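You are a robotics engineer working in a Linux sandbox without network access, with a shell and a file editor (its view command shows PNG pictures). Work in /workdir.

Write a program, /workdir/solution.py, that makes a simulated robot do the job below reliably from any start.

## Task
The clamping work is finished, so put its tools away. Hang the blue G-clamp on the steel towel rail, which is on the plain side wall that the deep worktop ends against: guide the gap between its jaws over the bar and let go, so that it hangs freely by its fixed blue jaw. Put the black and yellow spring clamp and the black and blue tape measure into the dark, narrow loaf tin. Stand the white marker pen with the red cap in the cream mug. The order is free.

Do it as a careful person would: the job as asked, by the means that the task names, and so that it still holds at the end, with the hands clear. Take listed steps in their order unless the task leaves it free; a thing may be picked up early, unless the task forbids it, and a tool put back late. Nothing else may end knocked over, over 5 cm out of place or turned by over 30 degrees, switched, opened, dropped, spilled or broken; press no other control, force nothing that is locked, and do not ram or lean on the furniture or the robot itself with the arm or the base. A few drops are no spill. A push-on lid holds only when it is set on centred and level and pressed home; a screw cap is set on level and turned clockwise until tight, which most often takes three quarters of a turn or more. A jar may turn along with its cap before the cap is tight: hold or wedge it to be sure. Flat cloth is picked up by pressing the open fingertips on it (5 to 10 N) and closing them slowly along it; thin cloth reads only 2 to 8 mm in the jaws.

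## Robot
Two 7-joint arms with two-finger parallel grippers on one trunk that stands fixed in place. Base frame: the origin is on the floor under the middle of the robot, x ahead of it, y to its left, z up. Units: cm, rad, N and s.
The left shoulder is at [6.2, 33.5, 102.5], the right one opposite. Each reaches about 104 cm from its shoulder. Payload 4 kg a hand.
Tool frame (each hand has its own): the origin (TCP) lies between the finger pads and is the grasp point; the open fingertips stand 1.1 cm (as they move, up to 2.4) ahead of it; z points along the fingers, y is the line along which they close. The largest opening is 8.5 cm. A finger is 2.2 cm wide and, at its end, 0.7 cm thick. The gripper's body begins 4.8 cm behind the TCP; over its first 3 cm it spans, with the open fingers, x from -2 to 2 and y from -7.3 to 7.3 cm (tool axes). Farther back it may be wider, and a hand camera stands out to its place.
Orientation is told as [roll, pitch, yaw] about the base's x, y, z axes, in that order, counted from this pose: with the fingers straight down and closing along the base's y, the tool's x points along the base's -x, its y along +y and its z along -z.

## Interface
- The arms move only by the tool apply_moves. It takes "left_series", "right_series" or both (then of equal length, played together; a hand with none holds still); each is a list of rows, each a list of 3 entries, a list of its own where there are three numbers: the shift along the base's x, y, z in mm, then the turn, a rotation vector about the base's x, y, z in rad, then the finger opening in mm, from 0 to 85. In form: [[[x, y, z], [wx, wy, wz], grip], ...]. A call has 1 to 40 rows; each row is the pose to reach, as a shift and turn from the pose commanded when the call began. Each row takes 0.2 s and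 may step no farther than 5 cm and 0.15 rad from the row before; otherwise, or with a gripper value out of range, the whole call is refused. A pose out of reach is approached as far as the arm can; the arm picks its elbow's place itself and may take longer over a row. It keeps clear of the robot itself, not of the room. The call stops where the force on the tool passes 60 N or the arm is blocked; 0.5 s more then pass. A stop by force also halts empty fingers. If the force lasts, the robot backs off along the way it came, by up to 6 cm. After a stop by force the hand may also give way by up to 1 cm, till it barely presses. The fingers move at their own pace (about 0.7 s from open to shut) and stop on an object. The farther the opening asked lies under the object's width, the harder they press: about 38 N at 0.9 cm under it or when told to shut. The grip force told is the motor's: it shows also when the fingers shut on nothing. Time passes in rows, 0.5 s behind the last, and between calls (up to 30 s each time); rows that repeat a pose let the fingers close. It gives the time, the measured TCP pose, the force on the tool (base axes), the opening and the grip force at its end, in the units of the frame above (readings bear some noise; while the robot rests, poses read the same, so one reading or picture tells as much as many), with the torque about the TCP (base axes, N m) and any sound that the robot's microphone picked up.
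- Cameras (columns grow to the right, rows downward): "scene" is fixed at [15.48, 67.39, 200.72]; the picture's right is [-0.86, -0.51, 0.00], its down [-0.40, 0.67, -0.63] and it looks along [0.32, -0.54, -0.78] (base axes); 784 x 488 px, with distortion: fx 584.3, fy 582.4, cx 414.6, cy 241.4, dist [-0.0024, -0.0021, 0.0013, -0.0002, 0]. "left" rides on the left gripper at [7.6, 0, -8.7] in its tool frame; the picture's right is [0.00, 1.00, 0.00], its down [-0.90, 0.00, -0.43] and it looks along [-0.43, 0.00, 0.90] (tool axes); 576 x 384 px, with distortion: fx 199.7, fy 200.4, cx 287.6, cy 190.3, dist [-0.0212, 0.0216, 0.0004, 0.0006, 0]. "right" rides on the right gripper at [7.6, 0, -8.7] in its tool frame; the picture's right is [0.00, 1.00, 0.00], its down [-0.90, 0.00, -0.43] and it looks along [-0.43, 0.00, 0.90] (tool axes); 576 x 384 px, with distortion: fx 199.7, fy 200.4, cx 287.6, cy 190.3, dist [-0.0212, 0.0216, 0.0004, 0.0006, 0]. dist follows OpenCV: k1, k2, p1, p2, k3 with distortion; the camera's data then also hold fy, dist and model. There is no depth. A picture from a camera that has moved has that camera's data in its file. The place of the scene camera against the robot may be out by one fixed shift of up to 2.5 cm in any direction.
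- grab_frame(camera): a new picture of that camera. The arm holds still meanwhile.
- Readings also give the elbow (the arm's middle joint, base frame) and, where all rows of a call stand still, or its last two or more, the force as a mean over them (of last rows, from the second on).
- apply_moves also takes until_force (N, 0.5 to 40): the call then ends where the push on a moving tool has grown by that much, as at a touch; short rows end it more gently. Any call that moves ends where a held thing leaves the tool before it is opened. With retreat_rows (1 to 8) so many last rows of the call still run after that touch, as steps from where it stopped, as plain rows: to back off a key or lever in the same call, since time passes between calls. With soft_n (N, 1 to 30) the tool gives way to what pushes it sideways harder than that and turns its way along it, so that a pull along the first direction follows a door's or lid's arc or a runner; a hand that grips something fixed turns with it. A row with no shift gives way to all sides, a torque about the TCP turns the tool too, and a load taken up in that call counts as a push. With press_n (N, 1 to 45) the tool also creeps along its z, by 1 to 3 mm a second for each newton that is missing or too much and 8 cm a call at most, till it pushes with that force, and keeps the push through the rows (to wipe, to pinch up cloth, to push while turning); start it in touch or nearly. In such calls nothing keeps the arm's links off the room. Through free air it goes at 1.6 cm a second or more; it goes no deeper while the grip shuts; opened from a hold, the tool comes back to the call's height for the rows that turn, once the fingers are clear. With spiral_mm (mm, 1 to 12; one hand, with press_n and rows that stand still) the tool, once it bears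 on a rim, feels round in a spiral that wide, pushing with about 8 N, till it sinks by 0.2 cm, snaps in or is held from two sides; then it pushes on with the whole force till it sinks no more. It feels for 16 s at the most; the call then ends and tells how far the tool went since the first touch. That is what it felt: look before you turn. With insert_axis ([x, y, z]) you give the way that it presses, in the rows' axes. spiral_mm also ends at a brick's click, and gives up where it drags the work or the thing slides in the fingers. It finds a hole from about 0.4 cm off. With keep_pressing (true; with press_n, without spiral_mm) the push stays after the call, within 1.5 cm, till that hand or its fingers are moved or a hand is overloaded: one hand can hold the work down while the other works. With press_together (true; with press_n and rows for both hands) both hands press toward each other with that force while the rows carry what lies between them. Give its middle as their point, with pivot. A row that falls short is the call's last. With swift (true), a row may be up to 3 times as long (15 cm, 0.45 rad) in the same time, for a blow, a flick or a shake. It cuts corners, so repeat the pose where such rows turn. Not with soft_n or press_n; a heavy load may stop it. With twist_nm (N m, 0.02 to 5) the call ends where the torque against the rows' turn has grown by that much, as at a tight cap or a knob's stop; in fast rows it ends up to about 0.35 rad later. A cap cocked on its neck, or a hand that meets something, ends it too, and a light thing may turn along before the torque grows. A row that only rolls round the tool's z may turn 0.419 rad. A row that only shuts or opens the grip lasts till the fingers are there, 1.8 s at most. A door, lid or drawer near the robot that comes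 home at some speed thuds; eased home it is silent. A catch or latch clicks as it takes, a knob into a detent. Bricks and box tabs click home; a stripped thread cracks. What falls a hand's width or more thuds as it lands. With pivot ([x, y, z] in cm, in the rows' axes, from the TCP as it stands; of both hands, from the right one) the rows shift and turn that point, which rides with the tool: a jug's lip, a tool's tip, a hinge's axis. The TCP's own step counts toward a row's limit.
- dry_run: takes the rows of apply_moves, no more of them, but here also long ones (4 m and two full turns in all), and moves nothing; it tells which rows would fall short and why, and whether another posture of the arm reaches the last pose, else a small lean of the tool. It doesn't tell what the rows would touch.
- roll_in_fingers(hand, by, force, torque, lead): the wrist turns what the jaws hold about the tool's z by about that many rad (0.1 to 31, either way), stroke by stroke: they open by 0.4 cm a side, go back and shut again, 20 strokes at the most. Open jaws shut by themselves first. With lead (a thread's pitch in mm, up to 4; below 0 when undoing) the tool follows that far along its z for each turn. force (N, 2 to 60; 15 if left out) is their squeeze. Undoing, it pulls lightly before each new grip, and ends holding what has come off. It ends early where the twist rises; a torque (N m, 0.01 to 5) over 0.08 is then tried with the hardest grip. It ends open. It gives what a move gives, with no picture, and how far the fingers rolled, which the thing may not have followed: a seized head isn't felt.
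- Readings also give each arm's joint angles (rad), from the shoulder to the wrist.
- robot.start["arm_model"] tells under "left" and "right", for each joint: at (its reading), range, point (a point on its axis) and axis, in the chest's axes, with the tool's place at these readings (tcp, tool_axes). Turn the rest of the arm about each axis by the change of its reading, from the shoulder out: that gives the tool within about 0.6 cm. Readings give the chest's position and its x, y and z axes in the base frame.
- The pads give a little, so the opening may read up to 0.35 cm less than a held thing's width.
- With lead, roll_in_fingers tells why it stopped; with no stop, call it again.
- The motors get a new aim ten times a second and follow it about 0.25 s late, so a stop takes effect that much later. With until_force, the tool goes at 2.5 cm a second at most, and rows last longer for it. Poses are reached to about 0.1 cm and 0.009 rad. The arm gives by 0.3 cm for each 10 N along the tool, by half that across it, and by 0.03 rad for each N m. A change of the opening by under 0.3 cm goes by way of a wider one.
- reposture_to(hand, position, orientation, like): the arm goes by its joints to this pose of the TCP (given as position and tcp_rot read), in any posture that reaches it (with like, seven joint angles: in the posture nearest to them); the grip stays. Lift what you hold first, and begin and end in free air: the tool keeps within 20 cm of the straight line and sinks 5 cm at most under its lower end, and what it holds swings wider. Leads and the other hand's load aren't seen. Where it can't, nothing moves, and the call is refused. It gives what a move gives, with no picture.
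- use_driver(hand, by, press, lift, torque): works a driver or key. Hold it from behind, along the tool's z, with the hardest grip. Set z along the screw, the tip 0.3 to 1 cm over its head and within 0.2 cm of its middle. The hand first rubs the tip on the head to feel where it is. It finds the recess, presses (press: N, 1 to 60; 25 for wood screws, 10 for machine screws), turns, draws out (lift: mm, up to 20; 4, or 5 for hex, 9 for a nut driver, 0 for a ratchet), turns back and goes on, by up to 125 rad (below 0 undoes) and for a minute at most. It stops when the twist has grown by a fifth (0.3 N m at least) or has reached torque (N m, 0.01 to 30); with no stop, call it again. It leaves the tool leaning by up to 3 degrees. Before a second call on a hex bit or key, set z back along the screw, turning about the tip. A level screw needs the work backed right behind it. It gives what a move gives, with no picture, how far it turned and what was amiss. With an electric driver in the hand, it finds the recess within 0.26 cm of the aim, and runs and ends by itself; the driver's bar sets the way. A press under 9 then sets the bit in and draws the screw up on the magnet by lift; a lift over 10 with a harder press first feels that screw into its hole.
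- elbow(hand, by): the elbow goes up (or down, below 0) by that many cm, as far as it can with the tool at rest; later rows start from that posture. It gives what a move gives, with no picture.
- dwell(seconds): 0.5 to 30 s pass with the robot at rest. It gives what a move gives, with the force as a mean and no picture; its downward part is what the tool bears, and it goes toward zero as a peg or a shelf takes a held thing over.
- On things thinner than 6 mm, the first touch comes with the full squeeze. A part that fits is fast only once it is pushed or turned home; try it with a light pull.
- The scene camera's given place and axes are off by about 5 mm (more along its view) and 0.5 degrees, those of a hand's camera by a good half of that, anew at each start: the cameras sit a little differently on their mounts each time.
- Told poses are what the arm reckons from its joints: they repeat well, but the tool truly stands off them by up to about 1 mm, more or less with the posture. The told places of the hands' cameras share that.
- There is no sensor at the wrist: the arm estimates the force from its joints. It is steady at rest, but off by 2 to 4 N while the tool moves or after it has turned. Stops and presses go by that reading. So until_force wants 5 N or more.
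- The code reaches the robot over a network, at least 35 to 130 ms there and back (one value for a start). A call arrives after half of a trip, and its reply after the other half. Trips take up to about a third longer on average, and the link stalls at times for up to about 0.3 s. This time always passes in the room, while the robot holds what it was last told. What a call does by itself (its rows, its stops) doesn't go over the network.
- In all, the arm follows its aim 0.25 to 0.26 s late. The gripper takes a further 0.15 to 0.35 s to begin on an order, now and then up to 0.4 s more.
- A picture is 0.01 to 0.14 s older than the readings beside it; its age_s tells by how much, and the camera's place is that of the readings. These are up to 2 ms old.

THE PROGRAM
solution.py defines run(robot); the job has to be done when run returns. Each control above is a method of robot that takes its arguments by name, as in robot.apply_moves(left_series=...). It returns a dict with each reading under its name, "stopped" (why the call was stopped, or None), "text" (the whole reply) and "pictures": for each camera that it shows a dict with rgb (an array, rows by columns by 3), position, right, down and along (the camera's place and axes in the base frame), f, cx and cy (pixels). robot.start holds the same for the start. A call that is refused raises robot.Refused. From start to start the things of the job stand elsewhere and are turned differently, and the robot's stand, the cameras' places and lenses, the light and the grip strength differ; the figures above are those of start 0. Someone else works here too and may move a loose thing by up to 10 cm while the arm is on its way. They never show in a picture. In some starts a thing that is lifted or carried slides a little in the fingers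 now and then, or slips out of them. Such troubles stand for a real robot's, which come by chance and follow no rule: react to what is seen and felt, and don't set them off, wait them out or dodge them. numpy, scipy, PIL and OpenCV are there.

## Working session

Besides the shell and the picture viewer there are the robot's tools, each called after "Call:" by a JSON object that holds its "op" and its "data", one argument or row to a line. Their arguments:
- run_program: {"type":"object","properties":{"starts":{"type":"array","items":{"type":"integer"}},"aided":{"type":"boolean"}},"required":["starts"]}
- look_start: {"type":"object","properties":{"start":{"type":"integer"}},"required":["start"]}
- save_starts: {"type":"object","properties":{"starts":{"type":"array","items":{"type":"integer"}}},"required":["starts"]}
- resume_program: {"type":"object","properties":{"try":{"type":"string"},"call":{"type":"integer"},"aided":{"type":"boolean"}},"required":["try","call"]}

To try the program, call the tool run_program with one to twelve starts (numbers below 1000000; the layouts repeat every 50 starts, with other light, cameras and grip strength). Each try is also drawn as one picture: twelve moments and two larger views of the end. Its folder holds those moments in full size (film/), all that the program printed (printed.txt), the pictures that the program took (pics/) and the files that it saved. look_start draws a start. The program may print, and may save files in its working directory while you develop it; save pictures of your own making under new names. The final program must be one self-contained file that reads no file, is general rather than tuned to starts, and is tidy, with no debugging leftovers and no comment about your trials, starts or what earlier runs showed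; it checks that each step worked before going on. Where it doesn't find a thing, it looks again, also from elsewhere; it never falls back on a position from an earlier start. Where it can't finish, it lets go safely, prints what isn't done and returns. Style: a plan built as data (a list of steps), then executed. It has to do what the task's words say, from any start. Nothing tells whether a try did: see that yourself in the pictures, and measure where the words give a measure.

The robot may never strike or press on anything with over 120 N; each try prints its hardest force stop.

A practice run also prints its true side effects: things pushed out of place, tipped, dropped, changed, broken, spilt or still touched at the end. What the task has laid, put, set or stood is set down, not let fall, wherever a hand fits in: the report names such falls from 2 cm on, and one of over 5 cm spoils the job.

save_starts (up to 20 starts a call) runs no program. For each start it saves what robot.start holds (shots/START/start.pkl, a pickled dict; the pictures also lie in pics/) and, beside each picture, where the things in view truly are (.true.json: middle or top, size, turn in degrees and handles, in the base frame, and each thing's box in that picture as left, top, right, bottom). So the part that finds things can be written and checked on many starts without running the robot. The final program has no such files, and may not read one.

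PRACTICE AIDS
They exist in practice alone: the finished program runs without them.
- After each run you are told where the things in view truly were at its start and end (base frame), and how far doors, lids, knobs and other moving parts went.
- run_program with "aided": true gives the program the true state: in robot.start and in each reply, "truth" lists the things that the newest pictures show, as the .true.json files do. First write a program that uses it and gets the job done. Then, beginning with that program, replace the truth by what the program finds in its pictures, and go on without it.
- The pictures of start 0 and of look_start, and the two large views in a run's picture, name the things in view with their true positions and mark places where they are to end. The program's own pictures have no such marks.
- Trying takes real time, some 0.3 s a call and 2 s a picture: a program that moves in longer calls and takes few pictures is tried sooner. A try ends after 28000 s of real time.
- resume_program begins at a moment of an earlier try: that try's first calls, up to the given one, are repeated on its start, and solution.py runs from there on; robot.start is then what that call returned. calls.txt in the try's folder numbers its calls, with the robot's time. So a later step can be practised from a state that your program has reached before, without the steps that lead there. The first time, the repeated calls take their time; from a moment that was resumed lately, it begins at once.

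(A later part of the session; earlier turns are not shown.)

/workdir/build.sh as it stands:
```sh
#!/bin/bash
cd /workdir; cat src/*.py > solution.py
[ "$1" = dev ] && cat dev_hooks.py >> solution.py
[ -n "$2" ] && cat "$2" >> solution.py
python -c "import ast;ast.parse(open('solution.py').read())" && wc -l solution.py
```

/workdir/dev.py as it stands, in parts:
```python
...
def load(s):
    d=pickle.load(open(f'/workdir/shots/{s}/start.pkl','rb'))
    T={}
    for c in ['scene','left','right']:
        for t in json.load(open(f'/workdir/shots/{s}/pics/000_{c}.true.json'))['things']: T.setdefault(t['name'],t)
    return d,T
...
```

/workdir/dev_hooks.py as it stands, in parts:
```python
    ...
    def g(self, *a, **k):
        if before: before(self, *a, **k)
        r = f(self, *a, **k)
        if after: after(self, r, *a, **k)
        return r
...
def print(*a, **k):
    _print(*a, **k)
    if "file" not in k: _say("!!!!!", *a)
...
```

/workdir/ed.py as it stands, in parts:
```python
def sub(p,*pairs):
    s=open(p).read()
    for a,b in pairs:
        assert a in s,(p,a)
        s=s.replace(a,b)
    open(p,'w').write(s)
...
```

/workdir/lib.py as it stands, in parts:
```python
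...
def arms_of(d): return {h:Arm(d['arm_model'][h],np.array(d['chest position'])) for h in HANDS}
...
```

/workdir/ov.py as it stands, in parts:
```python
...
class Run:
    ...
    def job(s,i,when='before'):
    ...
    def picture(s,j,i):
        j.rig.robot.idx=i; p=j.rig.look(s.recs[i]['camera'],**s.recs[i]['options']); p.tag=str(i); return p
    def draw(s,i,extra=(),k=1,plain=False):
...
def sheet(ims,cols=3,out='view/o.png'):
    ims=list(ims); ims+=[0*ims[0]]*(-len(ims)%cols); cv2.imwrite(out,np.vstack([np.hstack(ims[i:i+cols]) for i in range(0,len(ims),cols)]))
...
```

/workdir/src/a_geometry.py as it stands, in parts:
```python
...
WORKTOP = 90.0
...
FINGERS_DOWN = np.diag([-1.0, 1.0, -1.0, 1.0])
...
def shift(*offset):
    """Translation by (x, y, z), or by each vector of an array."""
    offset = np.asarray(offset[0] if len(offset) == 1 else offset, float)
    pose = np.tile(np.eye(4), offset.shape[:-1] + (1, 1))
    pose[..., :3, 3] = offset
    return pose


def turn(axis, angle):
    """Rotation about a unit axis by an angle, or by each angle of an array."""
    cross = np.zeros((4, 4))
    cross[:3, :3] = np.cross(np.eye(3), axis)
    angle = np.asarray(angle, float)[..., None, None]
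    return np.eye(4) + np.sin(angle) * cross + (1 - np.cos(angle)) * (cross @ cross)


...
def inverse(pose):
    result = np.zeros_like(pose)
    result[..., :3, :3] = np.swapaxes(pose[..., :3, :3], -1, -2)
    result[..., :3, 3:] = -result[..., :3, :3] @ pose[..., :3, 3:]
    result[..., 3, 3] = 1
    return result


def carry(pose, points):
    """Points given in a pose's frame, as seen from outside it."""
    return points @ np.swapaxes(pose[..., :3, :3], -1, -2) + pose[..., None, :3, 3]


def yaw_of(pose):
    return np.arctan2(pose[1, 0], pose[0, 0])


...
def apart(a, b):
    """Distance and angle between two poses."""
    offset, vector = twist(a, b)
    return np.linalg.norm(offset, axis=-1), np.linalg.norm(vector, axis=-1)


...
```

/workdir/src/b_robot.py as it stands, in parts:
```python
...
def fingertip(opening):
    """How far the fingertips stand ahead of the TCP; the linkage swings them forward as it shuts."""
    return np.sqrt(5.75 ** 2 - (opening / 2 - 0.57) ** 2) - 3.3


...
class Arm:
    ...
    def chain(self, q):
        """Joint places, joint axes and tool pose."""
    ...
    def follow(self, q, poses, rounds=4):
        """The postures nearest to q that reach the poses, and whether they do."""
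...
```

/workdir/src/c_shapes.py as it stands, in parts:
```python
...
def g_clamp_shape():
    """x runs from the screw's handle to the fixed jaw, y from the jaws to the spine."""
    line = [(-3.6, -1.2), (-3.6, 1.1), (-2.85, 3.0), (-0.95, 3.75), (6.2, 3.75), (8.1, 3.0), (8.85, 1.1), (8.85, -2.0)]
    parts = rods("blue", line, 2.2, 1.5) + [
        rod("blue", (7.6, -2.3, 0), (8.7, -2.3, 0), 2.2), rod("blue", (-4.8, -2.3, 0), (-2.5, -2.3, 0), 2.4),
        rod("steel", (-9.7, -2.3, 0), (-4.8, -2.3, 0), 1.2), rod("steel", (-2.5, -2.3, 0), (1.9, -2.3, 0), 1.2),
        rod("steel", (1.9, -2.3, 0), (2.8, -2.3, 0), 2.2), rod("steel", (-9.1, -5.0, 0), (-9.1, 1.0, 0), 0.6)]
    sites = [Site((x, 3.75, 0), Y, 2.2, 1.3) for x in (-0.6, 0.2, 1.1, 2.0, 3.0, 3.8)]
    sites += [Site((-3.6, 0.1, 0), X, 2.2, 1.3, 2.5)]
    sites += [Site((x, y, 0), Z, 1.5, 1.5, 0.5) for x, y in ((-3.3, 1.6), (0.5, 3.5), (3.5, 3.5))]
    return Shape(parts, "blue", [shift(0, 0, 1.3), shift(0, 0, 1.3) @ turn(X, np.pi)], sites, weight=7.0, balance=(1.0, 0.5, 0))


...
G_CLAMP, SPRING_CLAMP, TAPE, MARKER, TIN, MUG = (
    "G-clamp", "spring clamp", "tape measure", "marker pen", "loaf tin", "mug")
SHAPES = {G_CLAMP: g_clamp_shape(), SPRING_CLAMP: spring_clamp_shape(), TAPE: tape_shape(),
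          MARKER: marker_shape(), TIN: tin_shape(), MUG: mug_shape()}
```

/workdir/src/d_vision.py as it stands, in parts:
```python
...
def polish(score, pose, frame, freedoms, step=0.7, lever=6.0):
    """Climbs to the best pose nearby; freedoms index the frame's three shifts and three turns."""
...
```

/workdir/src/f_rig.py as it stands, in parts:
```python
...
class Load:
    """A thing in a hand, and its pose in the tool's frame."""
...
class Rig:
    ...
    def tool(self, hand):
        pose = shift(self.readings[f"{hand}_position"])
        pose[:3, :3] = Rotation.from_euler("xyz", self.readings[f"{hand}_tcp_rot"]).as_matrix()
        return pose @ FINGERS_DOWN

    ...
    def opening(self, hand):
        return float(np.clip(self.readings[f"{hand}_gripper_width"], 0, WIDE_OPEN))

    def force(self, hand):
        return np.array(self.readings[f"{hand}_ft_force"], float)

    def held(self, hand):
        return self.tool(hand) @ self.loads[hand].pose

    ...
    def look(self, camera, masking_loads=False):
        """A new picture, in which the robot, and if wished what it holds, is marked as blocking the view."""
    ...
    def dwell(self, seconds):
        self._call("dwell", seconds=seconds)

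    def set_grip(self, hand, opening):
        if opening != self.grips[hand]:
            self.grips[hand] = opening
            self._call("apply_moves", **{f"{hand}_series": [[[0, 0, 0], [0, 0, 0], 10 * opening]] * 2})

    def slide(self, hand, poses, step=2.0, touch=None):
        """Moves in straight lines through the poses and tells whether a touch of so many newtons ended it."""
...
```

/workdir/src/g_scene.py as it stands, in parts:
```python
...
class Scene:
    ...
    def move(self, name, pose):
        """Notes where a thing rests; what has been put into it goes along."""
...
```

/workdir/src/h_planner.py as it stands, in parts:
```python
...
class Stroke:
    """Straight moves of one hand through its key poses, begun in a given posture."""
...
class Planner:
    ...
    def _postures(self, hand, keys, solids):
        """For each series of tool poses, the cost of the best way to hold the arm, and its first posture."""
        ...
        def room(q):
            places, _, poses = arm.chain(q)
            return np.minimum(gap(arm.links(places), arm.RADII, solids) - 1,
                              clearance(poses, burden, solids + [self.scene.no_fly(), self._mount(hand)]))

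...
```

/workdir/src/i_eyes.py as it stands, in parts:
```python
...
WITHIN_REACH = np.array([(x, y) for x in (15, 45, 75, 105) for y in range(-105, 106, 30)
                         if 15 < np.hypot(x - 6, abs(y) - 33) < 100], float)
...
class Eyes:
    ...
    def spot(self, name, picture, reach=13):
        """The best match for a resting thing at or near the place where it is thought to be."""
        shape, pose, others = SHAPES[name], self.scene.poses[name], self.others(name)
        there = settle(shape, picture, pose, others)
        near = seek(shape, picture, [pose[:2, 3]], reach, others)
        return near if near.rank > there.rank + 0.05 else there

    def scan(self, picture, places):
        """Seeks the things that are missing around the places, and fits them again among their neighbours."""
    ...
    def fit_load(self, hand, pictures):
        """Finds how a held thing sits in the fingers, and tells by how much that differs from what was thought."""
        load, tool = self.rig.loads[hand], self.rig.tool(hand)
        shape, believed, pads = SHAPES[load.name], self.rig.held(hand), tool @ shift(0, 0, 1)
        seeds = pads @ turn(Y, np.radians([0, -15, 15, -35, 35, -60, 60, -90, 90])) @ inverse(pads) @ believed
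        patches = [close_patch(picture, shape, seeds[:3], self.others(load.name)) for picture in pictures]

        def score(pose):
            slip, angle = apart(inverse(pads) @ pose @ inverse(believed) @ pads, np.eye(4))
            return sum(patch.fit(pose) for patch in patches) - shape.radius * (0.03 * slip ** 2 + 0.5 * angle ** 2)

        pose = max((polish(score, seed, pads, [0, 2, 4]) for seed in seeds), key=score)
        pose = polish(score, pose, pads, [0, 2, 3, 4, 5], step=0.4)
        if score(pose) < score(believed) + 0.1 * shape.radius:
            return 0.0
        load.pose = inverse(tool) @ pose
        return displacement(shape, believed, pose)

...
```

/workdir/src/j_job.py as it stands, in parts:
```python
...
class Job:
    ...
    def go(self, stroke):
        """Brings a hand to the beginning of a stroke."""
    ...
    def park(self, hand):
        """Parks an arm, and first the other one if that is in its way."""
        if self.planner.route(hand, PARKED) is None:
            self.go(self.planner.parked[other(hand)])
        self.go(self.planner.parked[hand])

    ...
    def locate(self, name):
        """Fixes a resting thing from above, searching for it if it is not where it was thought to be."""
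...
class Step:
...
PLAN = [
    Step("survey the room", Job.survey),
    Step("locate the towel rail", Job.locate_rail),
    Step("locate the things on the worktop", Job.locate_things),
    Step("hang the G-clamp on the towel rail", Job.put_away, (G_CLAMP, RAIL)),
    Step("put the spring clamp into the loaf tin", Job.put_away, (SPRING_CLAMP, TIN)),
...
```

View /workdir/view/o.png

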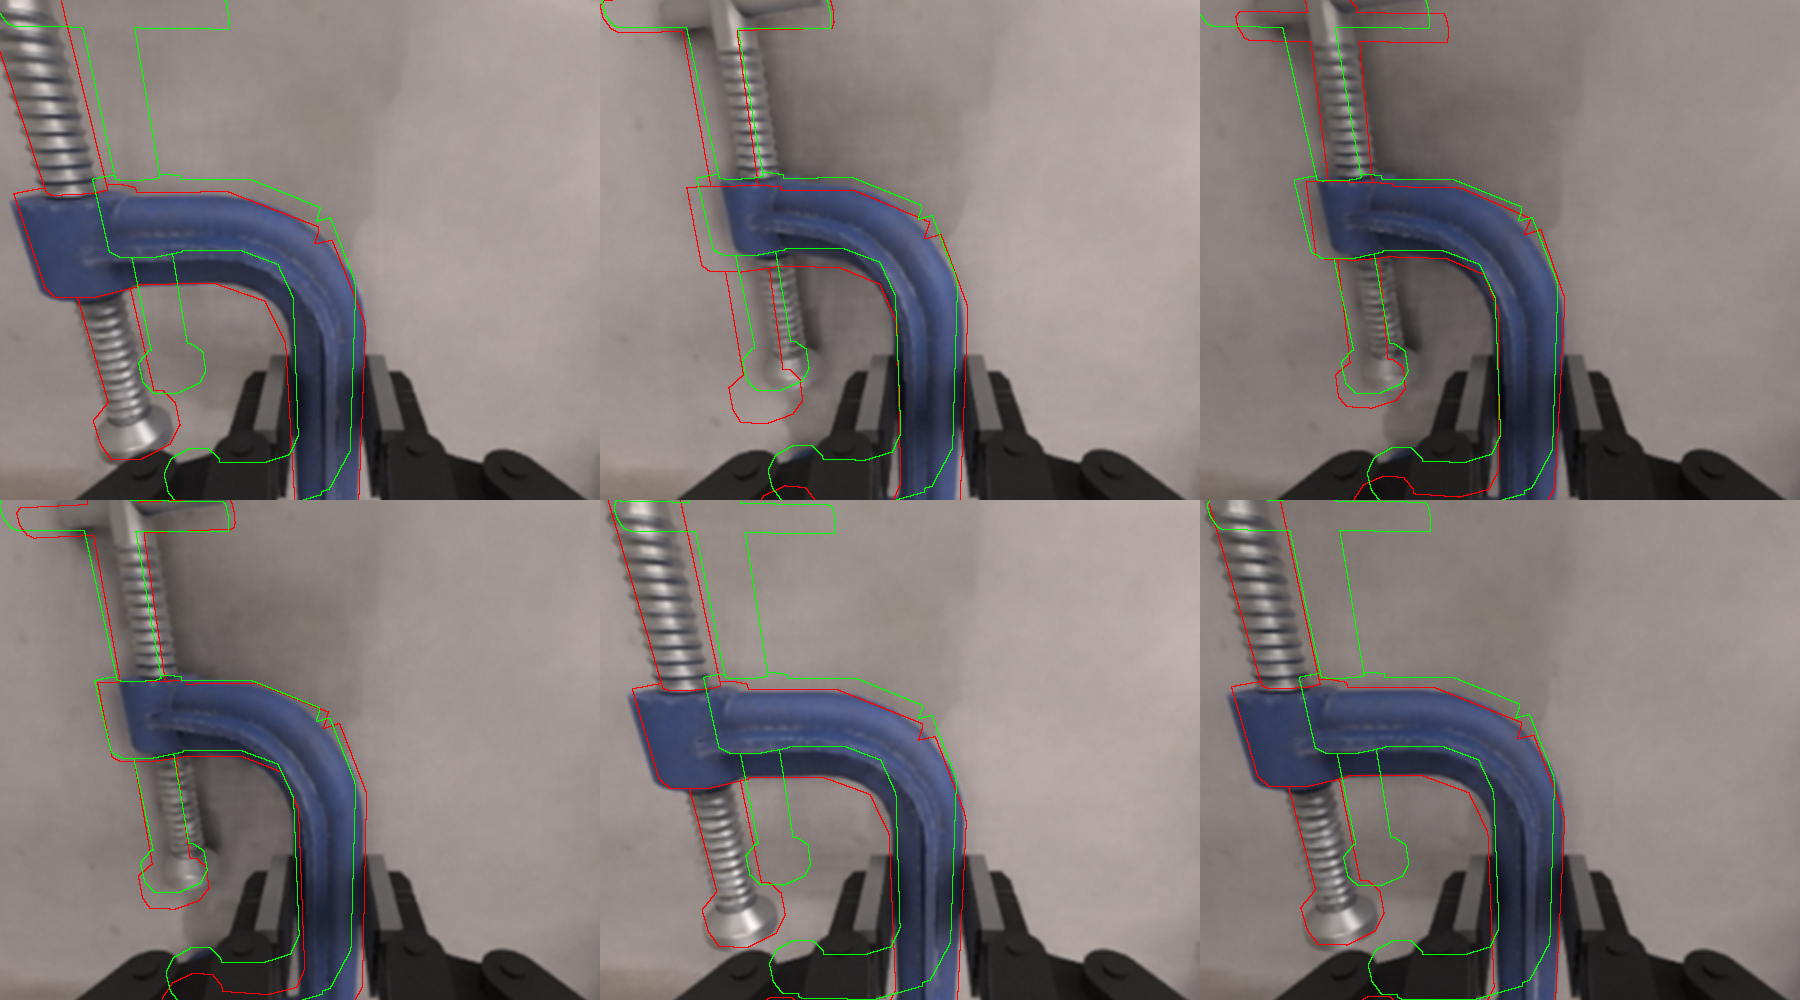

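```bash
cd /workdir && cat ed.py lib.py | head -70; python - <<'E'
from ed import *
sub('src/i_eyes.py',
("""believed, pads = SHAPES[load.name], self.rig.held(hand), tool @ shift(0, 0, 1)
        seeds = pads @ turn(Y, np.radians([0, -15, 15, -35, 35, -60, 60, -90, 90])) @ inverse(pads) @ believed
""","""believed = SHAPES[load.name], self.rig.held(hand)
        pads = tool @ shift(0, 0, fingertip(self.rig.opening(hand)) - 0.8)
        turns = [turn(Y, np.radians([0, -15, 15, -35, 35, -60, 60, -90, 90])), turn(X, np.radians([-20, 20, -45, 45, -80, 80]))]
        seeds = pads @ np.concatenate(turns) @ inverse(pads) @ believed
"""),
("polish(score, seed, pads, [0, 2, 4])","polish(score, seed, pads, [0, 2, 3, 4])"),
("0.03 * slip ** 2","0.08 * slip ** 2"))
E
./build.sh; cat > t1.py <<'E'
from ov import *
import time
r=Run('010'); ims=[]
for i in (8,10,14,18,24,28):
    j=r.job(i); k={8:6,10:10,14:14,18:18,24:22,28:26}[i]; j.rig.loads['left'].pose=r.recs[k]['before']['loads']['left'][1].copy()
    t=time.time(); d=j.eyes.fit_load('left',[r.picture(j,i)]); H=j.rig.held('left'); g=inverse(j.rig.loads['left'].pose)
    print(i,'%.2f'%d,'%.1fs'%(time.time()-t),(g[:3,3]+1.5*g[:3,2]).round(1),g[:3,2].round(2),g[:3,1].round(2))
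    ims.append(r.draw(i,[(G_CLAMP,H,(0,255,0))],k=2,plain=True)[60:560,250:850])
sheet(ims)
E
python t1.py
```

```text
def sub(p,*pairs):
    s=open(p).read()
    for a,b in pairs:
        assert a in s,(p,a)
        s=s.replace(a,b)
    open(p,'w').write(s)
def cut(p,a,b,new):
    s=open(p).read(); i=s.index(a); j=s.index(b,i) if b else len(s); open(p,'w').write(s[:i]+new+s[j:])
import glob,time,sys
for f in sorted(glob.glob('/workdir/src/*.py')): exec(compile(open(f).read(),f,'exec'))
from dev import *
from mont import mont
np.set_printoptions(precision=2,suppress=True,linewidth=200)
def toolpose(d,h):
    P=shift(d[h+'_position']); P[:3,:3]=Rotation.from_euler('xyz',d[h+'_tcp_rot']).as_matrix(); return P@FINGERS_DOWN
def arms_of(d): return {h:Arm(d['arm_model'][h],np.array(d['chest position'])) for h in HANDS}
def balls_of(d,arms): return np.vstack([np.vstack([arms[h].balls(np.array(d[h+'_joint angles'])),carry_balls(toolpose(d,h),hand_outline(d[h+'_gripper_width']))]) for h in HANDS])
def overlay(c,items,k=2,cover=None):
    c=dict(c); c.update(f=c['f']*k,fy=c['fy']*k,cx=c['cx']*k+(k-1)/2,cy=c['cy']*k+(k-1)/2); im=cv2.resize(c['rgb'][...,::-1],None,fx=k,fy=k,interpolation=cv2.INTER_CUBIC)
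    for n,P,col in items:
        S=SHAPES[n]; L=np.zeros(im.shape[:2],np.uint8); W=carry(P,S.corners)
        if ((W-c['position'])@c['along']).min()<1: continue
        uv=np.clip(proj(c,W),-5000,5000); dep=np.linalg.norm(carry(P,S.middles)-c['position'],axis=1)
        for i in np.argsort(-dep):
            cl=S.parts[i].colour
            cv2.fillConvexPoly(L,cv2.convexHull((uv[S.spans[i]:S.spans[i+1]]*16).astype(np.int32)),1+S.colours.index(cl.split()[-1]) if cl else 9,shift=4)
        im[cv2.morphologyEx(L,cv2.MORPH_GRADIENT,np.ones((2,2)))>0]=col
    if cover is not None:
        L=cv2.resize((cover<900).astype(np.uint8),im.shape[1::-1],interpolation=0); im[cv2.morphologyEx(L,cv2.MORPH_GRADIENT,np.ones((2,2)))>0]=(255,0,255)
    return im
def perr(n,P,Q):
    a=np.degrees(apart(P,Q)[1])
    if SHAPES[n].symmetric: a=min(a,180-a)
    return P[:2,3]-Q[:2,3],a
1962 solution.py
8 0.00 0.9s [ 1.5  3.7 -0.1] [ 0.  0. -1.] [0.01 1.   0.  ]
10 3.52 0.8s [1.5 3.9 0.4] [-0.03 -0.31 -0.95] [-0.01  0.95 -0.31]
14 4.58 0.9s [1.4 4.  0.2] [ 0.02 -0.47 -0.88] [-0.04  0.88 -0.47]
18 5.26 0.6s [1.6 4.1 0.4] [-0.02 -0.49 -0.87] [-0.01  0.87 -0.49]
24 0.00 0.7s [1.5 3.7 0.4] [-0. -0. -1.] [-0.  1. -0.]
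28 0.00 0.9s [1.5 3.7 0.5] [-0. -0. -1.] [-0.01  1.    0.  ]
```

View /workdir/view/o.png

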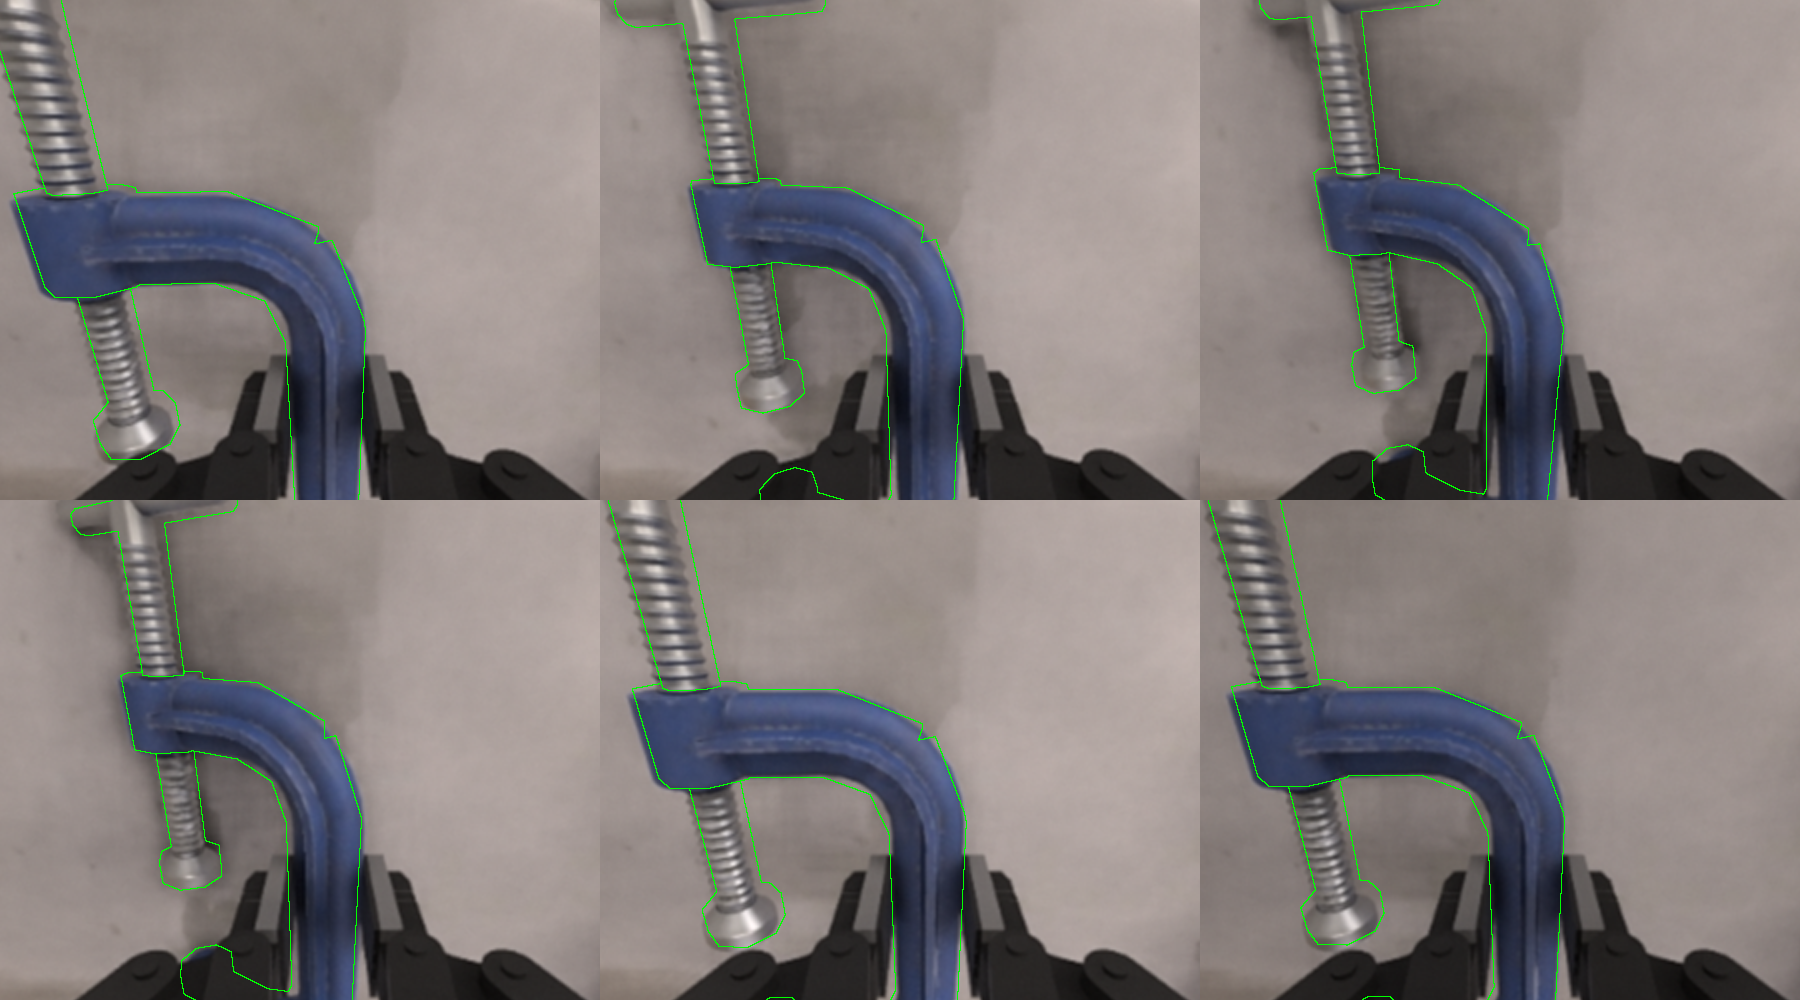

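```bash
cd /workdir && python - <<'E'
from ed import *
sub('src/c_shapes.py',
("[shift(0, 0, 1.3), shift(0, 0, 1.3) @ turn(X, np.pi)]","[shift(0, 0, 1.05) @ turn(X, roll) for roll in (-0.1, np.pi + 0.1)]"))
E
cat > exp2.py <<'E'

def _g_tool(pose, x, y, height, width, yaw=0.0, roll=0.0, pitch=0.0):
    p = carry(pose, np.array([[x, y, 0.0]]))[0]; p[2] = WORKTOP + height
    return shift(p) @ turn(Z, yaw_of(pose) + yaw) @ turn(X, roll) @ turn(Y, pitch) @ FINGERS_DOWN @ shift(0, 0, -fingertip(width))
def _refind(job, hand):
    pic = job.rig.look(hand); s = job.eyes.spot(G_CLAMP, pic); job.scene.move(G_CLAMP, s.pose); return s.pose
def experiment(job):
    rig, hand = job.rig, "left"
    job.eyes.scan(rig.look("scene"), WITHIN_REACH)
    job.park("right")
    job.eyes.scan(rig.look("scene"), WITHIN_REACH)
    job.locate(G_CLAMP)
    job.park("right")
    pose = job.scene.poses[G_CLAMP]
    yaw = np.pi
    keys = np.array([_g_tool(pose, 2, 3.75, 12, 2.2, yaw), _g_tool(pose, 2, 3.75, 0.3, 2.2, yaw)])
    c, q = job.planner._postures(hand, keys[None], job.scene.room())
    job.go(Stroke(hand, keys, rig.arms[hand].follow(q[0], keys[0], 8)[0], 2.2))
    pose = _refind(job, hand)
    for op in (2.2, 4.2, 8.5):
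        rig.set_grip(hand, op)
        T = _g_tool(pose, 0.5, 10.5, 0, op, yaw)
        rig.slide(hand, [shift(5 * Z) @ T, shift(0.6 * Z) @ T], 1.5); rig.dwell(0.5); f0 = rig.force(hand)[2]
        out = []
        for h in (0.3, 0.15, 0, -0.15, -0.3):
            rig.slide(hand, [shift(h * Z) @ T], 0.2); rig.dwell(0.5)
            out.append("%.2f:%.1f" % (rig.tool(hand)[2, 3] - T[2, 3], rig.force(hand)[2] - f0))
        print("opening", op, *out)
        rig.slide(hand, [shift(5 * Z) @ T], 1.5)
    W = (0.4, 0.98, 7.75, 0); S = (1.5, 3.75, 2.2, 0); A = (-3.6, 0.3, 2.2, np.pi / 2)
    for (x, y, w, dy), h, under, roll, pitch in [(W, .1, 8, 0, 0), (W, .1, .5, 0, 0), (W, .1, .3, 0, 0), (W, .1, .5, 0, .5), (S, .55, 2.2, .28, 0), (S, .55, .65, .28, 0), (S, .55, 2.2, -.28, 0), (S, .55, .65, -.28, 0),
                                                 (A, .1, 2.2, 0, 0), (A, .1, .75, 0, 0), (A, .1, .6, 0, 0), (S, .1, .5, 0, 0)]:
        rig.slide(hand, [_g_tool(pose, x, y, 10, w, yaw + dy)], 2.0)
        pose = _refind(job, hand)
        rig.set_grip(hand, min(w + 1.6, 8.5))
        T = _g_tool(pose, x, y, h, w, yaw + dy, roll, pitch)
        rig.slide(hand, [T @ shift(-4 * Z)], 1.5)
        hit = rig.slide(hand, [T], 0.5, 9.0); short = apart(rig.tool(hand), T)[0]
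        rig.set_grip(hand, max(w - under, 0)); rig.dwell(0.5)
        w0, f0 = rig.opening(hand), rig.readings[hand + "_gripper_force"]
        rig.loads[hand] = Load(G_CLAMP, inverse(rig.tool(hand)) @ pose); del job.scene.poses[G_CLAMP]
        out = []
        try:
            rig.slide(hand, [shift(4 * Z) @ T], 1.0)
            for t in (0.5, 8):
                rig.dwell(t); job.eyes.fit_load(hand, [rig.look(hand)]); H = rig.held(hand)
                out.append("w%.2f roll%.0f pitch%.0f" % (rig.opening(hand), np.degrees(np.arcsin(H[2, 1])), np.degrees(np.arcsin(H[2, 0]))))
        except Setback as e:
            out.append(str(e))
        print("w %.1f x %.1f roll %.2f pitch %.1f hit %d %.1f: w %.2f F %.0f ->" % (w, x, roll, pitch, hit, short, w0, f0), *out, sep=" | ")
        rig.loads.clear(); job.scene.poses[G_CLAMP] = pose
        rig.slide(hand, [shift(0.3 * Z) @ T], 0.5, 8.0)
        rig.set_grip(hand, min(w + 2, 8.5))
        rig.slide(hand, [shift(5 * Z) @ T], 2.0)
PLAN[:] = [Step("experiment", experiment)]
ATTEMPTS = 1
E
./build.sh dev exp2.py
```

```text
2098 solution.py
```

Call:
{"op": "run_program", "data": {
  "starts": [8],
  "aided": true
}}

```text
start 8: the program ran to its end; ended at 416 s after 228 calls; force stops 0; side effects: none; picture: runs/011_start8/film.png
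truly, at the start (base frame, cm): spring clamp middle [44.4, 37.2, 91.2], turned -45.0 degrees; loaf tin middle [45.3, 52.3, 93.5], turned -45.0 degrees; tape measure middle [28.6, 47.5, 93.3], turned -177.0 degrees; marker pen middle [6.2, 69.5, 90.9], turned 119.0 degrees; mug top [22.3, 73.5, 90.7], turned 165.0 degrees; g clamp middle [65.6, 23.6, 91.3], turned 63.0 degrees; towel rail top [61.9, -40.7, 110.7], turned -45.0 degrees
truly, at the end (base frame, cm): spring clamp middle [44.4, 37.2, 91.2], turned -45.0 degrees; loaf tin middle [45.3, 52.3, 93.5], turned -45.0 degrees; tape measure middle [28.6, 47.5, 93.3], turned -177.0 degrees; marker pen middle [6.2, 69.5, 90.9], turned 119.0 degrees; g clamp middle [64.1, 25.4, 91.3], turned 66.0 degrees; towel rail top [61.9, -40.7, 110.7], turned -45.0 degrees; middle batten screw middle [76.7, 37.1, 93.2], turned -45.0 degrees; support batten middle [76.7, 37.1, 92.2], turned -45.0 degrees; left batten screw middle [68.9, 44.9, 93.2], turned -45.0 degrees; right batten screw middle [84.5, 29.3, 93.2], turned -45.0 degrees; flat bit middle [60.1, 52.6, 90.3], turned -5.0 degrees; scorched heating element middle [56.3, 68.3, 91.4], turned -75.0 degrees
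truly, parts that move: spare battery release button turns from 0 (shut) to 14 (open) degrees: -0 at the start, -0 to -0 on the way, -0 at the end; cleaning cupboard left door turns from 0 (shut) to 100 (open) degrees: 0 at the start, 0 to 0 on the way, 0 at the end
opening 2.2 0.32:0.5 0.15:-0.8 0.07:2.2 0.04:5.8 0.04:12.2
opening 4.2 0.26:1.0 0.21:1.0 0.06:3.8 0.06:7.3 0.05:10.8
opening 8.5 0.27:-1.2 0.17:-0.1 0.05:0.9 0.04:5.1 0.03:8.9
w 7.8 x 0.4 roll 0.00 pitch 0.0 hit 0 0.0: w 7.63 F 37 -> | w7.63 roll-4 pitch-1 | w7.63 roll-4 pitch-1
w 7.8 x 0.4 roll 0.00 pitch 0.0 hit 0 0.1: w 7.63 F 14 -> | w7.63 roll-5 pitch-1 | w7.63 roll-5 pitch-1
w 7.8 x 0.4 roll 0.00 pitch 0.0 hit 0 0.0: w 7.63 F 7 -> | w7.44 roll2 pitch-8 | w7.44 roll1 pitch-4
w 7.8 x 0.4 roll 0.00 pitch 0.5 hit 0 0.2: w 7.61 F 13 -> | w7.61 roll-4 pitch-0 | w7.61 roll-5 pitch-1
w 2.2 x 1.5 roll 0.28 pitch 0.0 hit 0 0.1: w 2.11 F 39 -> | w2.09 roll-6 pitch-6 | w2.09 roll-6 pitch-6
w 2.2 x 1.5 roll 0.28 pitch 0.0 hit 0 0.1: w 2.16 F 27 -> | w2.16 roll-10 pitch-2 | w2.16 roll-10 pitch-2
w 2.2 x 1.5 roll -0.28 pitch 0.0 hit 0 0.1: w 2.09 F 39 -> | w2.09 roll-4 pitch0 | w2.09 roll-4 pitch0
w 2.2 x 1.5 roll -0.28 pitch 0.0 hit 0 0.0: w 2.09 F 23 -> | w1.51 roll1 pitch-15 | w1.51 roll-4 pitch-12
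w 2.2 x -3.6 roll 0.00 pitch 0.0 hit 0 0.1: w 2.33 F 39 -> | w2.33 roll-3 pitch-1 | w2.33 roll-3 pitch-1
w 2.2 x -3.6 roll 0.00 pitch 0.0 hit 0 0.1: w 2.33 F 38 -> | w2.28 roll-3 pitch-1 | w2.28 roll-3 pitch-1
w 2.2 x -3.6 roll 0.00 pitch 0.0 hit 0 0.1: w 2.33 F 30 -> | w2.21 roll-3 pitch-18 | w2.21 roll-3 pitch-18
w 2.2 x 1.5 roll 0.00 pitch 0.0 hit 0 0.0: w 2.16 F 22 -> | w1.68 roll6 pitch-9 | w1.68 roll4 pitch-7
All the tools are put away.
sim time 416 pictures 40
```

```bash
cd /workdir && cat > t2.py <<'E'
from ov import *
r=Run('009_start11'); arms=arms_of(r.start); a=arms['right']
q0=np.array([-0.045, 0.677, -0.764, 1.124, -1.997, -0.216, -0.653]); q1=np.array([-0.45, 0.42, -0.82, 1.57, -1.43, 0.66, -1.23])
pl,_,P=a.chain(np.linspace(q0,q1,11)); print(P[:,:3,3]); print(pl[:,3]); print(pl[:,5]); print(P[:,:3,2])
print(a.upper,a.fore,a.hand)
E
python t2.py; cat tp1.py
```

```text
[[ 83.54  -1.81 126.36]
 [ 82.69  -2.21 128.09]
 [ 81.52  -2.42 129.53]
 [ 80.05  -2.48 130.67]
 [ 78.29  -2.4  131.47]
 [ 76.28  -2.23 131.92]
 [ 74.02  -1.99 132.01]
 [ 71.55  -1.74 131.74]
 [ 68.88  -1.51 131.12]
 [ 66.02  -1.34 130.18]
 [ 63.    -1.27 128.96]]
[[ 31.95 -34.89 135.55]
 [ 31.   -35.87 136.2 ]
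 [ 29.99 -36.77 136.84]
 [ 28.94 -37.6  137.46]
 [ 27.84 -38.34 138.05]
 [ 26.71 -38.99 138.61]
 [ 25.55 -39.56 139.16]
 [ 24.37 -40.04 139.67]
 [ 23.17 -40.44 140.17]
 [ 21.96 -40.74 140.64]
 [ 20.74 -40.95 141.08]]
[[ 56.96 -15.94 133.59]
 [ 56.31 -17.39 133.67]
 [ 55.59 -18.79 133.71]
 [ 54.83 -20.15 133.71]
 [ 54.01 -21.46 133.67]
 [ 53.14 -22.71 133.58]
 [ 52.23 -23.92 133.46]
 [ 51.27 -25.07 133.29]
 [ 50.28 -26.17 133.09]
 [ 49.25 -27.21 132.84]
 [ 48.19 -28.21 132.56]]
[[ 0.86  0.46 -0.23]
 [ 0.85  0.49 -0.18]
 [ 0.84  0.53 -0.14]
 [ 0.81  0.57 -0.1 ]
 [ 0.78  0.62 -0.07]
 [ 0.75  0.66 -0.05]
 [ 0.7   0.71 -0.05]
 [ 0.65  0.75 -0.05]
 [ 0.6   0.8  -0.06]
 [ 0.54  0.84 -0.09]
 [ 0.48  0.87 -0.12]]
42.07552176702657 31.43707995614841 30.949999553914267
from lib import *
import warnings; warnings.simplefilter("ignore")
class Fake:
    Refused=RuntimeError
    def __init__(s,d): s.start=d
def setq(rig,h,q,w=None):
    P=rig.arms[h].chain(q)[2]; rig.readings[h+'_joint angles']=q; rig.readings[h+'_position']=P[:3,3]
    rig.readings[h+'_tcp_rot']=Rotation.from_matrix((P@FINGERS_DOWN)[:3,:3]).as_euler('xyz')
    if w is not None: rig.readings[h+'_gripper_width']=w
def lean(P): return int(round(np.degrees(np.arccos(np.clip(-P[2,2],-1,1)))))
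def desc(G):
    g=inverse(G); p=g[:3,3]+g[:3,2]*1.5; return '(%.1f,%.0f %s)'%(p[0],p[1],'xyz'[abs(g[:3,1]).argmax()])
def trial(s,jit=0,seed=0,only=None):
    d,T=load(s); rig=Rig(Fake(d)); sc=Scene(); rng=np.random.default_rng(seed)
    sc.poses={n:true_pose(n,T) for n in SHAPES if true_pose(n,T) is not None}
    if MUG not in sc.poses: sc.poses[MUG]=sc.poses[TIN]@shift(-25,-8,0) if (sc.poses[TIN]@shift(-25,0,0))[1,3]>sc.poses[TIN][1,3] else sc.poses[TIN]@shift(25,8,0)
    sc.spare_places=dict(sc.poses); sc.last_seen=dict(sc.poses); sc.set_rail(true_pose('towel rail',T)); pl=Planner(rig,sc); out=[]
    def go(st):
        o=other(st.hand)
        r=pl.route(st.hand,st.posture)
        if r is None: raise Setback('route')
        setq(rig,st.hand,st.posture); return len(r)-2
    for h in HANDS: go(pl.parked[h])
    for n,home in ((G_CLAMP,RAIL),(SPRING_CLAMP,TIN),(TAPE,TIN),(MARKER,MUG)):
        if only and n not in only: continue
        t0=time.time(); txt=n[:2]+':'
        try:
            st,G=pl.pick(n,home); h=st.hand; v=go(st)
            txt+='%s%s l%d r%d c%.1f'%(h[0].upper(),desc(G),lean(st.keys[2]),np.degrees(abs(np.arcsin(st.keys[2][2,1]))),st.cost)
            rig.loads[h]=Load(n,G); setq(rig,h,st.posture,round(st.opening-2,1)); del sc.poses[n]
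            for k in range(3):
                st=pl.place(h,home); lim=st.cost if st else np.inf
                ho=pl.handover(h,home,lim) if lim>HANDOVER_COST+1.5 and k<2 else None
                if not ho: break
                v+=go(ho[0]); setq(rig,other(h),rig.joints(other(h)),ho[1].opening); v+=go(ho[1]); del rig.loads[h]; setq(rig,h,rig.arms[h].follow(ho[0].posture,ho[0].keys[1])[0]); g=h; h=other(h)
                rig.loads[h]=Load(n,ho[2]); setq(rig,h,rig.arms[h].follow(ho[1].posture,ho[1].keys[1])[0],ho[1].opening-2); v+=go(pl.parked[g]); txt+=' >%s%s'%(h[0].upper(),desc(ho[2]))
            if st is None: raise Setback('no place')
            v+=go(st); P=st.keys[3]@rig.loads[h].pose; sc.poses[n]=P; sc.homes[n]=home; del rig.loads[h]
            txt+=' put l%d c%.1f'%(lean(st.keys[3]),st.cost)+(' z%.1f'%(P[2,3]-90) if home==TIN else ' sk%d'%np.degrees(wrap(yaw_of(inverse(sc.rail)@P@turn(Z,np.pi/2))-np.pi/2)) if home==RAIL else '')
            if home==TIN: sc.poses[n]=flat(P[0,3],P[1,3],yaw_of(P),90.4)@SHAPES[n].rests[0]
            v+=go(pl.parked[h]); txt+=' v%d'%v
        except Setback as e: txt+=' FAIL '+str(e); rig.loads.clear(); [setq(rig,h,pl.parked[h].posture) for h in HANDS]
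        out.append(txt+' %.0fs'%(time.time()-t0))
    print(s,*out,sep=' | ',flush=True)
if __name__=='__main__':
    only=[n for n in SHAPES if n[:2] in os.environ.get('ONLY','')]
    for s in map(int,sys.argv[1:]): trial(s,only=only)
```

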